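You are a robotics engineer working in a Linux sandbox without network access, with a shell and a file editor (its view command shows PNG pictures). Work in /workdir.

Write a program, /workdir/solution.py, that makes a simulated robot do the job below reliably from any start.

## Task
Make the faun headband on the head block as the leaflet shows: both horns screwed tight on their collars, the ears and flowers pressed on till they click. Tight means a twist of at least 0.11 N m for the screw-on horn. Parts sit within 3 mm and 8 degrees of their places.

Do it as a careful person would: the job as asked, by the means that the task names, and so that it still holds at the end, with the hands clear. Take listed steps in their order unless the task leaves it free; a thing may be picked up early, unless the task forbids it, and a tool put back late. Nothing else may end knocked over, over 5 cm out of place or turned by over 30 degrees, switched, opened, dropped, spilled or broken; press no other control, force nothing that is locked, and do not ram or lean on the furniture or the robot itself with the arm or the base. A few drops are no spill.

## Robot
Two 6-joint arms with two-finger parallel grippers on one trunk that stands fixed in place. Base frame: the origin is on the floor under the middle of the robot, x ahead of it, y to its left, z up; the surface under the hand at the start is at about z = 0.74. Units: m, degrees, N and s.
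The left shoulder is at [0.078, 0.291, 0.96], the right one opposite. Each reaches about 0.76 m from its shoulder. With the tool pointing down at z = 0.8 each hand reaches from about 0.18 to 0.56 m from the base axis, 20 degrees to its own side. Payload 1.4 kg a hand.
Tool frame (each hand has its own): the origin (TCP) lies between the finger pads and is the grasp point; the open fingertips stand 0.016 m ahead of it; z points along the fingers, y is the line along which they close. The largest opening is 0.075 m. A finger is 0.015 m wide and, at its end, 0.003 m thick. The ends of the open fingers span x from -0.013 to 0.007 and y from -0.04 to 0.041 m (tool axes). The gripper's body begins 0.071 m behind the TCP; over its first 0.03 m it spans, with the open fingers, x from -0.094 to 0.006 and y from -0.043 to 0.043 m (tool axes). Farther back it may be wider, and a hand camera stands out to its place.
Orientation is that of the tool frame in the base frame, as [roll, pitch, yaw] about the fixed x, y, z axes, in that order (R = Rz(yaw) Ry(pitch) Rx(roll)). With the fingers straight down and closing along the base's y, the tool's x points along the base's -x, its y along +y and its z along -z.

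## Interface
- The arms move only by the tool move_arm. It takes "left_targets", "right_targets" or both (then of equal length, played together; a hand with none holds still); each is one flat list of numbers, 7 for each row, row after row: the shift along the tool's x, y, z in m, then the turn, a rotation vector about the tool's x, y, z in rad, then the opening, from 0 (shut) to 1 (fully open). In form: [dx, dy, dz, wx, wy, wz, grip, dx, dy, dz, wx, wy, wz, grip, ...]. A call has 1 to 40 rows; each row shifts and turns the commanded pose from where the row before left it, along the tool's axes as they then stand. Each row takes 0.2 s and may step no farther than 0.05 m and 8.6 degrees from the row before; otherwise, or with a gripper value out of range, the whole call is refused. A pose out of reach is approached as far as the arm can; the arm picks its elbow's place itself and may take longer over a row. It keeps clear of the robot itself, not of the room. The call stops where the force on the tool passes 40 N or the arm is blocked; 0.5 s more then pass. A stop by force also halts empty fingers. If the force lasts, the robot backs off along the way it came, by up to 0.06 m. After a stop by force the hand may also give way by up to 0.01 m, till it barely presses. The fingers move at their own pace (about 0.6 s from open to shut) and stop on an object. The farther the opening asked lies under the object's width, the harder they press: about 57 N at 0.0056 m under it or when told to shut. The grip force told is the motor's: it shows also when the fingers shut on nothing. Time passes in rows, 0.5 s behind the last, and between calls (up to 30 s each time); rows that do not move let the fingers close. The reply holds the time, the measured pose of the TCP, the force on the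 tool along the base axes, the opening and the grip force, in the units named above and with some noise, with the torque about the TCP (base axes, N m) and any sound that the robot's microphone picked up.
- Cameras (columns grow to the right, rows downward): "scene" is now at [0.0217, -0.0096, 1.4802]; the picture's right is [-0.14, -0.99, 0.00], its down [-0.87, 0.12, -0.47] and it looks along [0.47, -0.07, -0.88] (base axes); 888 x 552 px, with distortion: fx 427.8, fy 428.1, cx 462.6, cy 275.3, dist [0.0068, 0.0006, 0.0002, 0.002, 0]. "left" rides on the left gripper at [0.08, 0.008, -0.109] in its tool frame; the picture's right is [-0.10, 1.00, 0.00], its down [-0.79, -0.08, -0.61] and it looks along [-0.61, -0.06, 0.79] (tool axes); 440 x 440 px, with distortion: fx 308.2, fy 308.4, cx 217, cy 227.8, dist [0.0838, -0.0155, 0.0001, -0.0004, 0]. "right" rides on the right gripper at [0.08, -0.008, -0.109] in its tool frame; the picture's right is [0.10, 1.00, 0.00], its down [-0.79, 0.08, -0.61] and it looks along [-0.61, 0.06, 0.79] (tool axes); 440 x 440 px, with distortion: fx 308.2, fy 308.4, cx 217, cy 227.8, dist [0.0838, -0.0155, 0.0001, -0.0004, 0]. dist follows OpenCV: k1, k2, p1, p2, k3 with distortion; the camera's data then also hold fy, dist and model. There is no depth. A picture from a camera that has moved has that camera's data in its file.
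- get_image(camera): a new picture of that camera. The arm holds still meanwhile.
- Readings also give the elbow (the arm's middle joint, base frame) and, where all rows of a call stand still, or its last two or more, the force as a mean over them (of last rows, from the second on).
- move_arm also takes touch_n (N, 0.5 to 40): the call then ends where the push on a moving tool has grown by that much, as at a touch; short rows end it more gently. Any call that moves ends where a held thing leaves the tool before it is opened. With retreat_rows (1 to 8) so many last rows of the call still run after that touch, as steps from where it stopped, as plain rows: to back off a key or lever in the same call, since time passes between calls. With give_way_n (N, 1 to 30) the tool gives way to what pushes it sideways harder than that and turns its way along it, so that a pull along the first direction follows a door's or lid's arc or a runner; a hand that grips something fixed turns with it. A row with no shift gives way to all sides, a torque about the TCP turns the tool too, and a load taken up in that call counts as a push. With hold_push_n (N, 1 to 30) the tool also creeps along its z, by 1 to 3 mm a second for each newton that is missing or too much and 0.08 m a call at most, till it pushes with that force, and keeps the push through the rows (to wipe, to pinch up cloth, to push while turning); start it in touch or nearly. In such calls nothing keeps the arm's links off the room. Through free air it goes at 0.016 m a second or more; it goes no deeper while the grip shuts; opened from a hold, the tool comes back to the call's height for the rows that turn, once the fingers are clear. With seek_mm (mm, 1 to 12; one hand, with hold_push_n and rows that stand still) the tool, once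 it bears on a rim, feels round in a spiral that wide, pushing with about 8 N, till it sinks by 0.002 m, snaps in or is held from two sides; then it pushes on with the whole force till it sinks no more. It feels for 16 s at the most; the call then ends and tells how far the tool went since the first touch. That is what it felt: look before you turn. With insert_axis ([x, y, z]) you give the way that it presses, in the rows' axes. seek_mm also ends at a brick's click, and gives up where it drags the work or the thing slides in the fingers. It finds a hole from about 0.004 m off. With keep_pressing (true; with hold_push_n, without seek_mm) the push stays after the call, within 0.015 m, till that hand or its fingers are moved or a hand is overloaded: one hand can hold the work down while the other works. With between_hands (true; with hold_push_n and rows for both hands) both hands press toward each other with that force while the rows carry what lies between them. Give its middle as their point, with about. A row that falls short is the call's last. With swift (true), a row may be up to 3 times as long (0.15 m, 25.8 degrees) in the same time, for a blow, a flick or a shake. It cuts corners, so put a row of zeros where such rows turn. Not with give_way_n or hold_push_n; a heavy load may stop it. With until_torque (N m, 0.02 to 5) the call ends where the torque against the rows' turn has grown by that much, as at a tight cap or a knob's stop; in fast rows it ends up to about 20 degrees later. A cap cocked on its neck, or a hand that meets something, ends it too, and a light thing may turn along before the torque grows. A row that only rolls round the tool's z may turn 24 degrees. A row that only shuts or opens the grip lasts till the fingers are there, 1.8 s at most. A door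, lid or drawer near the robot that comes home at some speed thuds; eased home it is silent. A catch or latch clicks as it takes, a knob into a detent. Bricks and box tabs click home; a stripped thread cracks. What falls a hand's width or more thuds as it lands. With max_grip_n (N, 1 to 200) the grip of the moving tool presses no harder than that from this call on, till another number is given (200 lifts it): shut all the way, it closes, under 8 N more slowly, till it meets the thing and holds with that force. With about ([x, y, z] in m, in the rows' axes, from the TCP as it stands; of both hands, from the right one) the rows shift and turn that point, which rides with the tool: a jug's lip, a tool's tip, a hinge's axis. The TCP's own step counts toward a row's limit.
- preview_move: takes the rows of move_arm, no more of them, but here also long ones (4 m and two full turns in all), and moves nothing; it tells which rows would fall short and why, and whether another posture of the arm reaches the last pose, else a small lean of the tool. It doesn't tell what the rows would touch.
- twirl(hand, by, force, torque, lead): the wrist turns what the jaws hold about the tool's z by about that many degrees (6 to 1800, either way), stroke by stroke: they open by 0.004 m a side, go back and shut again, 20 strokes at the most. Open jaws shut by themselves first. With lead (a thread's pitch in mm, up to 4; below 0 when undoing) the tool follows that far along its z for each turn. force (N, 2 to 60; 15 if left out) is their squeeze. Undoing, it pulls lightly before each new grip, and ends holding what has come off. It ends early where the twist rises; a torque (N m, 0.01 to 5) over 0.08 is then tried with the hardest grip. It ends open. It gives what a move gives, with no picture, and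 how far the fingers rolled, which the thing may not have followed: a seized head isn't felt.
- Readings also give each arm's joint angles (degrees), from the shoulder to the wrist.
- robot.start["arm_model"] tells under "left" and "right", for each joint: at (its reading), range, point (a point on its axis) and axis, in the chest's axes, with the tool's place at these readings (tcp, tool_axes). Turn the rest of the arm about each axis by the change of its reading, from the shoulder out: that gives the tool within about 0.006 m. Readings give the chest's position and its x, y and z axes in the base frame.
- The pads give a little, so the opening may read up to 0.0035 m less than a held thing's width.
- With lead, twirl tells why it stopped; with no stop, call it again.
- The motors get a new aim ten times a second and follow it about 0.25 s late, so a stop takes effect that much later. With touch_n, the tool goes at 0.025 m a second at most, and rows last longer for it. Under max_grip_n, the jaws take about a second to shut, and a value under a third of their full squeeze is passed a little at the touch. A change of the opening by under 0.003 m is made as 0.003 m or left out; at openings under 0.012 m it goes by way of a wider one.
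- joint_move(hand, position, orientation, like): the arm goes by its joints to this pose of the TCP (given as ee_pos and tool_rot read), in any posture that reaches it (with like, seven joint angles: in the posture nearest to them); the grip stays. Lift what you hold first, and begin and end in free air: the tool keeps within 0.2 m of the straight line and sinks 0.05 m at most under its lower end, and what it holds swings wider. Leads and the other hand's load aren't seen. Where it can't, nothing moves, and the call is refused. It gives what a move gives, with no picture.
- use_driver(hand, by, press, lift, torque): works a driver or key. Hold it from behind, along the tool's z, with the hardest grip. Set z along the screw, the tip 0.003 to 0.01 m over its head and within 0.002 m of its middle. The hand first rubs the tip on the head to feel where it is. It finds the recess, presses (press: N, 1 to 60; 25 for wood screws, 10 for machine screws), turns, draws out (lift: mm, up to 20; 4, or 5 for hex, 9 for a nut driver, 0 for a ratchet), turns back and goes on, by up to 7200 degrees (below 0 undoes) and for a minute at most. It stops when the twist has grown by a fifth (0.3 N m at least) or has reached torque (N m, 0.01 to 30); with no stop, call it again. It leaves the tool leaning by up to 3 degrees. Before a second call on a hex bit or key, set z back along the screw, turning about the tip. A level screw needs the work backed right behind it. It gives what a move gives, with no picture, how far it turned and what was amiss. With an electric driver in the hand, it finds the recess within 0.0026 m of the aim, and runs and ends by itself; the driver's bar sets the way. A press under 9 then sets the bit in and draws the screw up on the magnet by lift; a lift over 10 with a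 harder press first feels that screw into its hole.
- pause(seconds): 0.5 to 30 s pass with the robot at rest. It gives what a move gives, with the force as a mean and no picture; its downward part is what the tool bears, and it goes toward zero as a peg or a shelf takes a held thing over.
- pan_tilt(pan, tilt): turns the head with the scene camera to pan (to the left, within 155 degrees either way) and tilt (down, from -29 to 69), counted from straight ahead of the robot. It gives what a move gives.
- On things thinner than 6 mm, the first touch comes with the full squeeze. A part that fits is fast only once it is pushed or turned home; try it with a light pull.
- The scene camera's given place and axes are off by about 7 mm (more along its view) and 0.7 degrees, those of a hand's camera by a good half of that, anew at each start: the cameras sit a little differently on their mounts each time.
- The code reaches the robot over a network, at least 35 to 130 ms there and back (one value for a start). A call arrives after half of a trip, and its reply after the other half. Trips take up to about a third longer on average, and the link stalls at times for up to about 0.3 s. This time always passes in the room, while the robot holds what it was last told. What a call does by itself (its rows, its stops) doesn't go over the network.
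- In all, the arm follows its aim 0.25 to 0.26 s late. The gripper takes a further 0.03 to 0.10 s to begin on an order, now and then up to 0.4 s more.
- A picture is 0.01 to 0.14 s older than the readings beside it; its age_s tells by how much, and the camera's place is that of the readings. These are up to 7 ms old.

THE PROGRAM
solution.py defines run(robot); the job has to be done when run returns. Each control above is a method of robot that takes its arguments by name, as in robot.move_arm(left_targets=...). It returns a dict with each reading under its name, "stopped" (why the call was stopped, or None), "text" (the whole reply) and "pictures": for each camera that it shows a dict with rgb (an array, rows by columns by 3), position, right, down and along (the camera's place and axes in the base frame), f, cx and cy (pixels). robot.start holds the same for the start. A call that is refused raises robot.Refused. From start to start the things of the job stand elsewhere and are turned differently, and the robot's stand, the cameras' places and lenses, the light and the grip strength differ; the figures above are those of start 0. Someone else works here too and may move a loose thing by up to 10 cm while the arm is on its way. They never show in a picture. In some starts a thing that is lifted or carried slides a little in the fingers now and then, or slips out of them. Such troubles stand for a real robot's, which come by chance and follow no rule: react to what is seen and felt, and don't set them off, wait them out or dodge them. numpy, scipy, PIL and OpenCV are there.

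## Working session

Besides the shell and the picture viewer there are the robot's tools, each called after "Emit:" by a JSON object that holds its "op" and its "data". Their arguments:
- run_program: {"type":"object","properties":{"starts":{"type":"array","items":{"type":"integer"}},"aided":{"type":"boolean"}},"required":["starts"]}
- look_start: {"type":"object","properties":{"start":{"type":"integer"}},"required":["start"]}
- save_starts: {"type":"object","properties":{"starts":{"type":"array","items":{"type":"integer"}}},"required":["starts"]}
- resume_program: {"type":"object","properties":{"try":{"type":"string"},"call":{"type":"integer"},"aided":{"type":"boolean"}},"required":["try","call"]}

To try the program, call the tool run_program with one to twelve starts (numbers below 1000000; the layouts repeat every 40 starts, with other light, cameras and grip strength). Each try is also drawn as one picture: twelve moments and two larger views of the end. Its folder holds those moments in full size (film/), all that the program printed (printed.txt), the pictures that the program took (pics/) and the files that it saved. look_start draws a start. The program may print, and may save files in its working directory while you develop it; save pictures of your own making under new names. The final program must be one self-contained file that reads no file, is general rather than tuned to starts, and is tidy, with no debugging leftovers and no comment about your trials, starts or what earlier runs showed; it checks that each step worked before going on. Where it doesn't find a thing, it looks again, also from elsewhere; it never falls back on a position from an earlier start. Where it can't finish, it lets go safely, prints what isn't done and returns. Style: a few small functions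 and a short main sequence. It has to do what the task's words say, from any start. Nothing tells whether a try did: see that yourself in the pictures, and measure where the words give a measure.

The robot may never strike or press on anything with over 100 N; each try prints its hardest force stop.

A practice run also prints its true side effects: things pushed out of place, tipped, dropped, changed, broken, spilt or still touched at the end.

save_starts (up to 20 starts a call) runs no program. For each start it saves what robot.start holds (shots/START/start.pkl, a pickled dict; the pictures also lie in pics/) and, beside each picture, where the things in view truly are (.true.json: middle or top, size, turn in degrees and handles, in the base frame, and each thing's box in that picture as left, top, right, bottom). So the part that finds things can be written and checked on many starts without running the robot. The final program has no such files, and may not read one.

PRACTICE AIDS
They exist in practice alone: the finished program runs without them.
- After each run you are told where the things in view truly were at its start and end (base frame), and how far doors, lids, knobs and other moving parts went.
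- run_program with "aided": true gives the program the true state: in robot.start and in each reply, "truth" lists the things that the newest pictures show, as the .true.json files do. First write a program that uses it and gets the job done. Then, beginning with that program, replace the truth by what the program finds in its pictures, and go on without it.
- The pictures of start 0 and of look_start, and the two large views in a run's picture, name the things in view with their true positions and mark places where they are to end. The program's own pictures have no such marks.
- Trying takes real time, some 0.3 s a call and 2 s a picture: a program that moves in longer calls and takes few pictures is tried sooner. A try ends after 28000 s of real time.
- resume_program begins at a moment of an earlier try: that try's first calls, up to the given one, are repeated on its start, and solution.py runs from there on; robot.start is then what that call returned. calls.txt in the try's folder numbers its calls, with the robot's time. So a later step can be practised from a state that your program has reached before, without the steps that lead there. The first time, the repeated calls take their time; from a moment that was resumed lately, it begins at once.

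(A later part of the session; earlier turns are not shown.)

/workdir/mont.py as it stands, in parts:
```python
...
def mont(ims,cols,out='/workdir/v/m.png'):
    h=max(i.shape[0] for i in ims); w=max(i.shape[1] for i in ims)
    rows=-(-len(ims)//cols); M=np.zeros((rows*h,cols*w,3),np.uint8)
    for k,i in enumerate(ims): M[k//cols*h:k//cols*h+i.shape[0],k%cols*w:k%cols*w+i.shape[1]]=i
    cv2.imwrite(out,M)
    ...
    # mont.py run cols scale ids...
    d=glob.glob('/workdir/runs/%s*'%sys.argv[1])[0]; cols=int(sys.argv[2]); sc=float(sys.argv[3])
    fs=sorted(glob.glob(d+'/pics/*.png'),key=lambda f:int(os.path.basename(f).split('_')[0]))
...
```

Emit:
{"op": "run_program", "data": {"starts": [0,1,13,14], "aided": true}}

```text
start 0: the program ran to its end; ended at 1434 s after 592 calls; force stops 0; side effects: none; picture: runs/021_start0/film.png
truly, at the start (base frame, m): vine headband middle [0.535, 0.23, 0.815], turned -90.0 degrees; moss collar middle [0.467, -0.432, 0.754], turned -49.0 degrees; moss collar middle [0.584, -0.186, 0.754], turned -167.0 degrees; screw-on horn middle [0.615, 0.139, 0.762], turned 90.0 degrees; left faun ear middle [0.346, 0.256, 0.753], turned 151.0 degrees; screw-on horn middle [0.447, -0.282, 0.761], turned 36.0 degrees; right faun ear middle [0.531, -0.239, 0.754], turned 13.0 degrees; red rose middle [0.461, -0.344, 0.761], turned -28.0 degrees; white daisy middle [0.413, 0.412, 0.752], turned -103.0 degrees; white daisy middle [0.331, 0.13, 0.752], turned -147.0 degrees; pink rose middle [0.453, 0.158, 0.761], turned 65.0 degrees; pink rose middle [0.377, -0.192, 0.761], turned -17.0 degrees; yellow sunflower middle [0.459, 0.292, 0.761], turned -85.0 degrees; head block middle [0.48, -0.025, 0.824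], turned -90.0 degrees; dial thermometer middle [0.588, -0.555, 0.801], turned -90.0 degrees; headband board middle [0.48, -0.025, 0.754], turned -90.0 degrees
truly, at the end (base frame, m): vine headband middle [0.46, -0.025, 0.855], turned -90.0 degrees; moss collar middle [0.479, -0.066, 0.907], turned -23.0 degrees; moss collar middle [0.48, 0.015, 0.907], turned -156.0 degrees; screw-on horn middle [0.615, 0.14, 0.761], turned 90.0 degrees; left faun ear middle [0.342, 0.257, 0.752], turned 154.0 degrees; screw-on horn middle [0.484, -0.066, 0.949], turned -89.0 degrees; right faun ear middle [0.531, -0.238, 0.754], turned 14.0 degrees; red rose middle [0.461, -0.344, 0.761], turned -28.0 degrees; white daisy middle [0.413, 0.412, 0.752], turned -103.0 degrees; white daisy middle [0.331, 0.13, 0.752], turned -147.0 degrees; pink rose middle [0.453, 0.158, 0.761], turned 65.0 degrees; pink rose middle [0.377, -0.192, 0.761], turned -17.0 degrees; yellow sunflower middle [0.459, 0.292, 0.761], turned -85.0 degrees; dial thermometer middle [0.588, -0.555, 0.801], turned -90.0 degrees; filling funnel middle [0.588, -0.65, 0.808], turned -90.0 degrees
right horn: it is not on its stud
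right horn: it is not on its stud
right horn: it is not on its stud
right horn: it is not on its stud
right horn: it is not on its stud
right horn: it is not on its stud
right horn: it is not on its stud
right horn: it is not on its stud
right horn: the right arm cannot reach that far
Not finished: the right horn could not be fitted. Still to fit: right horn, left horn, left ear, right ear, left pink rose, right pink rose, left daisy, right daisy, sunflower, red rose

start 1: the program ran to its end; ended at 3309 s after 1246 calls; force stops 0; side effects: none; picture: runs/021_start1/film.png
truly, at the start (base frame, m): vine headband middle [0.52, 0.309, 0.811], turned 124.0 degrees; moss collar middle [0.434, -0.358, 0.754], turned 94.0 degrees; moss collar middle [0.354, -0.381, 0.754], turned 110.0 degrees; screw-on horn middle [0.519, 0.123, 0.76], turned 75.0 degrees; left faun ear middle [0.356, 0.167, 0.754], turned 98.0 degrees; screw-on horn middle [0.262, -0.231, 0.761], turned -155.0 degrees; right faun ear middle [0.509, -0.247, 0.753], turned -111.0 degrees; red rose middle [0.508, 0.004, 0.761], turned 41.0 degrees; white daisy middle [0.455, 0.17, 0.761], turned 101.0 degrees; white daisy middle [0.253, -0.301, 0.761], turned -24.0 degrees; pink rose middle [0.346, 0.27, 0.761], turned 9.0 degrees; pink rose middle [0.234, -0.124, 0.752], turned -129.0 degrees; yellow sunflower middle [0.385, 0.337, 0.761], turned -152.0 degrees; head block middle [0.38, -0.025, 0.824], turned -90.0 degrees; headband board middle [0.38, -0.025, 0.754], turned -90.0 degrees; headband leaflet middle [0.656, -0.019, 0.873], turned -89.0 degrees
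truly, at the end (base frame, m): vine headband middle [0.352, -0.02, 0.855], turned -95.0 degrees; moss collar middle [0.375, 0.018, 0.907], turned 175.0 degrees; moss collar middle [0.367, -0.063, 0.907], turned 57.0 degrees; screw-on horn middle [0.371, 0.021, 0.952], turned 67.0 degrees; left faun ear middle [0.354, 0.168, 0.754], turned 96.0 degrees; screw-on horn middle [0.373, -0.063, 0.949], turned -96.0 degrees; right faun ear middle [0.512, -0.246, 0.753], turned -118.0 degrees; red rose middle [0.506, 0.006, 0.761], turned 41.0 degrees; white daisy middle [0.453, 0.172, 0.761], turned 101.0 degrees; white daisy middle [0.25, -0.299, 0.761], turned -24.0 degrees; pink rose middle [0.344, 0.272, 0.761], turned 8.0 degrees; pink rose middle [0.234, -0.124, 0.752], turned -129.0 degrees; yellow sunflower middle [0.383, 0.339, 0.761], turned -152.0 degrees; dial thermometer middle [0.488, -0.555, 0.801], turned -90.0 degrees; filling funnel middle [0.488, -0.65, 0.808], turned -90.0 degrees
right horn: it is not on its stud
right horn: it is not on its stud
right horn: it is not on its stud
right horn: it is not on its stud
right horn: it is not on its stud
right horn: it is not on its stud
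right horn: it is not on its stud
right horn: it is not on its stud
left horn: the fingers missed it
left horn: it is not on its stud
left horn: it is not on its stud
left horn: it is not on its stud
left horn: it is not on its stud
left horn: it is not on its stud
left horn: it is not on its stud
left horn: it is not on its stud
left horn: it is not on its stud
Not finished: the left horn could not be fitted. Still to fit: left horn, left ear, right ear, right pink rose, left pink rose, left daisy, right daisy, sunflower, red rose

start 13: the program ran to its end; ended at 1163 s after 506 calls; force stops 0; side effects: none; picture: runs/021_start13/film.png
truly, at the start (base frame, m): vine headband middle [0.503, 0.428, 0.815], turned 156.0 degrees; moss collar middle [0.563, -0.189, 0.754], turned 82.0 degrees; moss collar middle [0.415, -0.16, 0.754], turned -13.0 degrees; screw-on horn middle [0.291, 0.001, 0.752], turned -41.0 degrees; left faun ear middle [0.334, 0.215, 0.751], turned 95.0 degrees; screw-on horn middle [0.333, -0.34, 0.756], turned 69.0 degrees; right faun ear middle [0.548, -0.314, 0.754], turned -102.0 degrees; red rose middle [0.332, -0.19, 0.751], turned 83.0 degrees; white daisy middle [0.627, 0.319, 0.752], turned -15.0 degrees; white daisy middle [0.331, 0.112, 0.752], turned -121.0 degrees; pink rose middle [0.452, 0.305, 0.761], turned -107.0 degrees; pink rose middle [0.456, -0.304, 0.761], turned 121.0 degrees; yellow sunflower middle [0.353, 0.36, 0.761], turned 86.0 degrees; dial thermometer middle [0.588, -0.505, 0.801], turned -90.0 degrees; head block middle [0.48, 0.025, 0.824], turned -90.0 degrees; headband board middle [0.48, 0.025, 0.754], turned -90.0 degrees
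truly, at the end (base frame, m): vine headband middle [0.46, 0.025, 0.855], turned -90.0 degrees; moss collar middle [0.479, -0.016, 0.907], turned 59.0 degrees; moss collar middle [0.48, 0.065, 0.907], turned 45.0 degrees; screw-on horn middle [0.291, 0.001, 0.752], turned -41.0 degrees; left faun ear middle [0.333, 0.215, 0.751], turned 95.0 degrees; screw-on horn middle [0.481, -0.021, 0.95], turned -166.0 degrees; right faun ear middle [0.548, -0.314, 0.754], turned -101.0 degrees; red rose middle [0.332, -0.19, 0.751], turned 83.0 degrees; white daisy middle [0.627, 0.319, 0.752], turned -15.0 degrees; white daisy middle [0.331, 0.112, 0.752], turned -121.0 degrees; pink rose middle [0.452, 0.305, 0.761], turned -107.0 degrees; pink rose middle [0.456, -0.304, 0.761], turned 121.0 degrees; yellow sunflower middle [0.353, 0.36, 0.761], turned 86.0 degrees; dial thermometer middle [0.588, -0.505, 0.801], turned -90.0 degrees; filling funnel middle [0.588, -0.6, 0.808], turned -90.0 degrees
left collar: it does not go onto its pin
right horn: it is not on its stud
right horn: it is not on its stud
right horn: it is not on its stud
right horn: it is not on its stud
right horn: it is not on its stud
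right horn: it is not on its stud
right horn: it is not on its stud
right horn: it is not on its stud
right horn: it is not on its stud
Not finished: the right horn could not be fitted. Still to fit: right horn, left horn, left ear, right ear, left pink rose, right pink rose, right daisy, left daisy, sunflower, red rose

start 14: the program ran to its end; ended at 2892 s after 1065 calls; force stops 0; side effects: none; picture: runs/021_start14/film.png
truly, at the start (base frame, m): vine headband middle [0.437, 0.221, 0.815], turned -176.0 degrees; moss collar middle [0.353, -0.308, 0.754], turned 131.0 degrees; moss collar middle [0.241, -0.245, 0.752], turned -93.0 degrees; screw-on horn middle [0.426, -0.251, 0.761], turned 164.0 degrees; left faun ear middle [0.271, 0.418, 0.75], turned 8.0 degrees; screw-on horn middle [0.357, -0.42, 0.761], turned 77.0 degrees; right faun ear middle [0.508, -0.346, 0.753], turned 15.0 degrees; red rose middle [0.432, -0.402, 0.761], turned -118.0 degrees; white daisy middle [0.252, 0.27, 0.761], turned -178.0 degrees; white daisy middle [0.285, -0.42, 0.761], turned 41.0 degrees; pink rose middle [0.232, 0.175, 0.751], turned 152.0 degrees; pink rose middle [0.338, -0.145, 0.761], turned 112.0 degrees; yellow sunflower middle [0.417, 0.113, 0.761], turned -54.0 degrees; head block middle [0.38, -0.025, 0.824], turned -90.0 degrees; headband board middle [0.38, -0.025, 0.754], turned -90.0 degrees; dial thermometer middle [0.488, -0.555, 0.801], turned -90.0 degrees
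truly, at the end (base frame, m): vine headband middle [0.359, -0.024, 0.855], turned -91.0 degrees; moss collar middle [0.378, -0.065, 0.907], turned -114.0 degrees; moss collar middle [0.38, 0.016, 0.907], turned -159.0 degrees; screw-on horn middle [0.38, 0.012, 0.955], turned 180.0 degrees; left faun ear middle [0.271, 0.423, 0.745], turned 1.0 degrees; screw-on horn middle [0.383, -0.065, 0.949], turned -93.0 degrees; right faun ear middle [0.511, -0.346, 0.753], turned 14.0 degrees; red rose middle [0.431, -0.401, 0.761], turned -118.0 degrees; white daisy middle [0.251, 0.271, 0.761], turned -178.0 degrees; white daisy middle [0.284, -0.419, 0.761], turned 41.0 degrees; pink rose middle [0.231, 0.175, 0.751], turned 152.0 degrees; pink rose middle [0.337, -0.144, 0.761], turned 112.0 degrees; yellow sunflower middle [0.416, 0.114, 0.761], turned -54.0 degrees; dial thermometer middle [0.488, -0.555, 0.801], turned -90.0 degrees; filling funnel middle [0.488, -0.65, 0.808], turned -90.0 degrees
left collar: the fingers missed it
right horn: it is not on its stud
right horn: it is not on its stud
right horn: it is not on its stud
right horn: it is not on its stud
right horn: it is not on its stud
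right horn: it is not on its stud
right horn: it is not on its stud
right horn: it is not on its stud
left horn: it is not where it was
left horn: the left arm was stopped: stopped in row 7 (left hand): the held thing left the tool; the commanded pose is now the measured one
left horn: it is not where it was
left horn: it is not where it was
left horn: it is not where it was
left horn: it is not where it was
left horn: it is not where it was
left horn: it is not where it was
left horn: it is not where it was
Not finished: the left horn could not be fitted. Still to fit: left horn, left ear, right ear, left pink rose, right pink rose, left daisy, right daisy, sunflower, red rose
```

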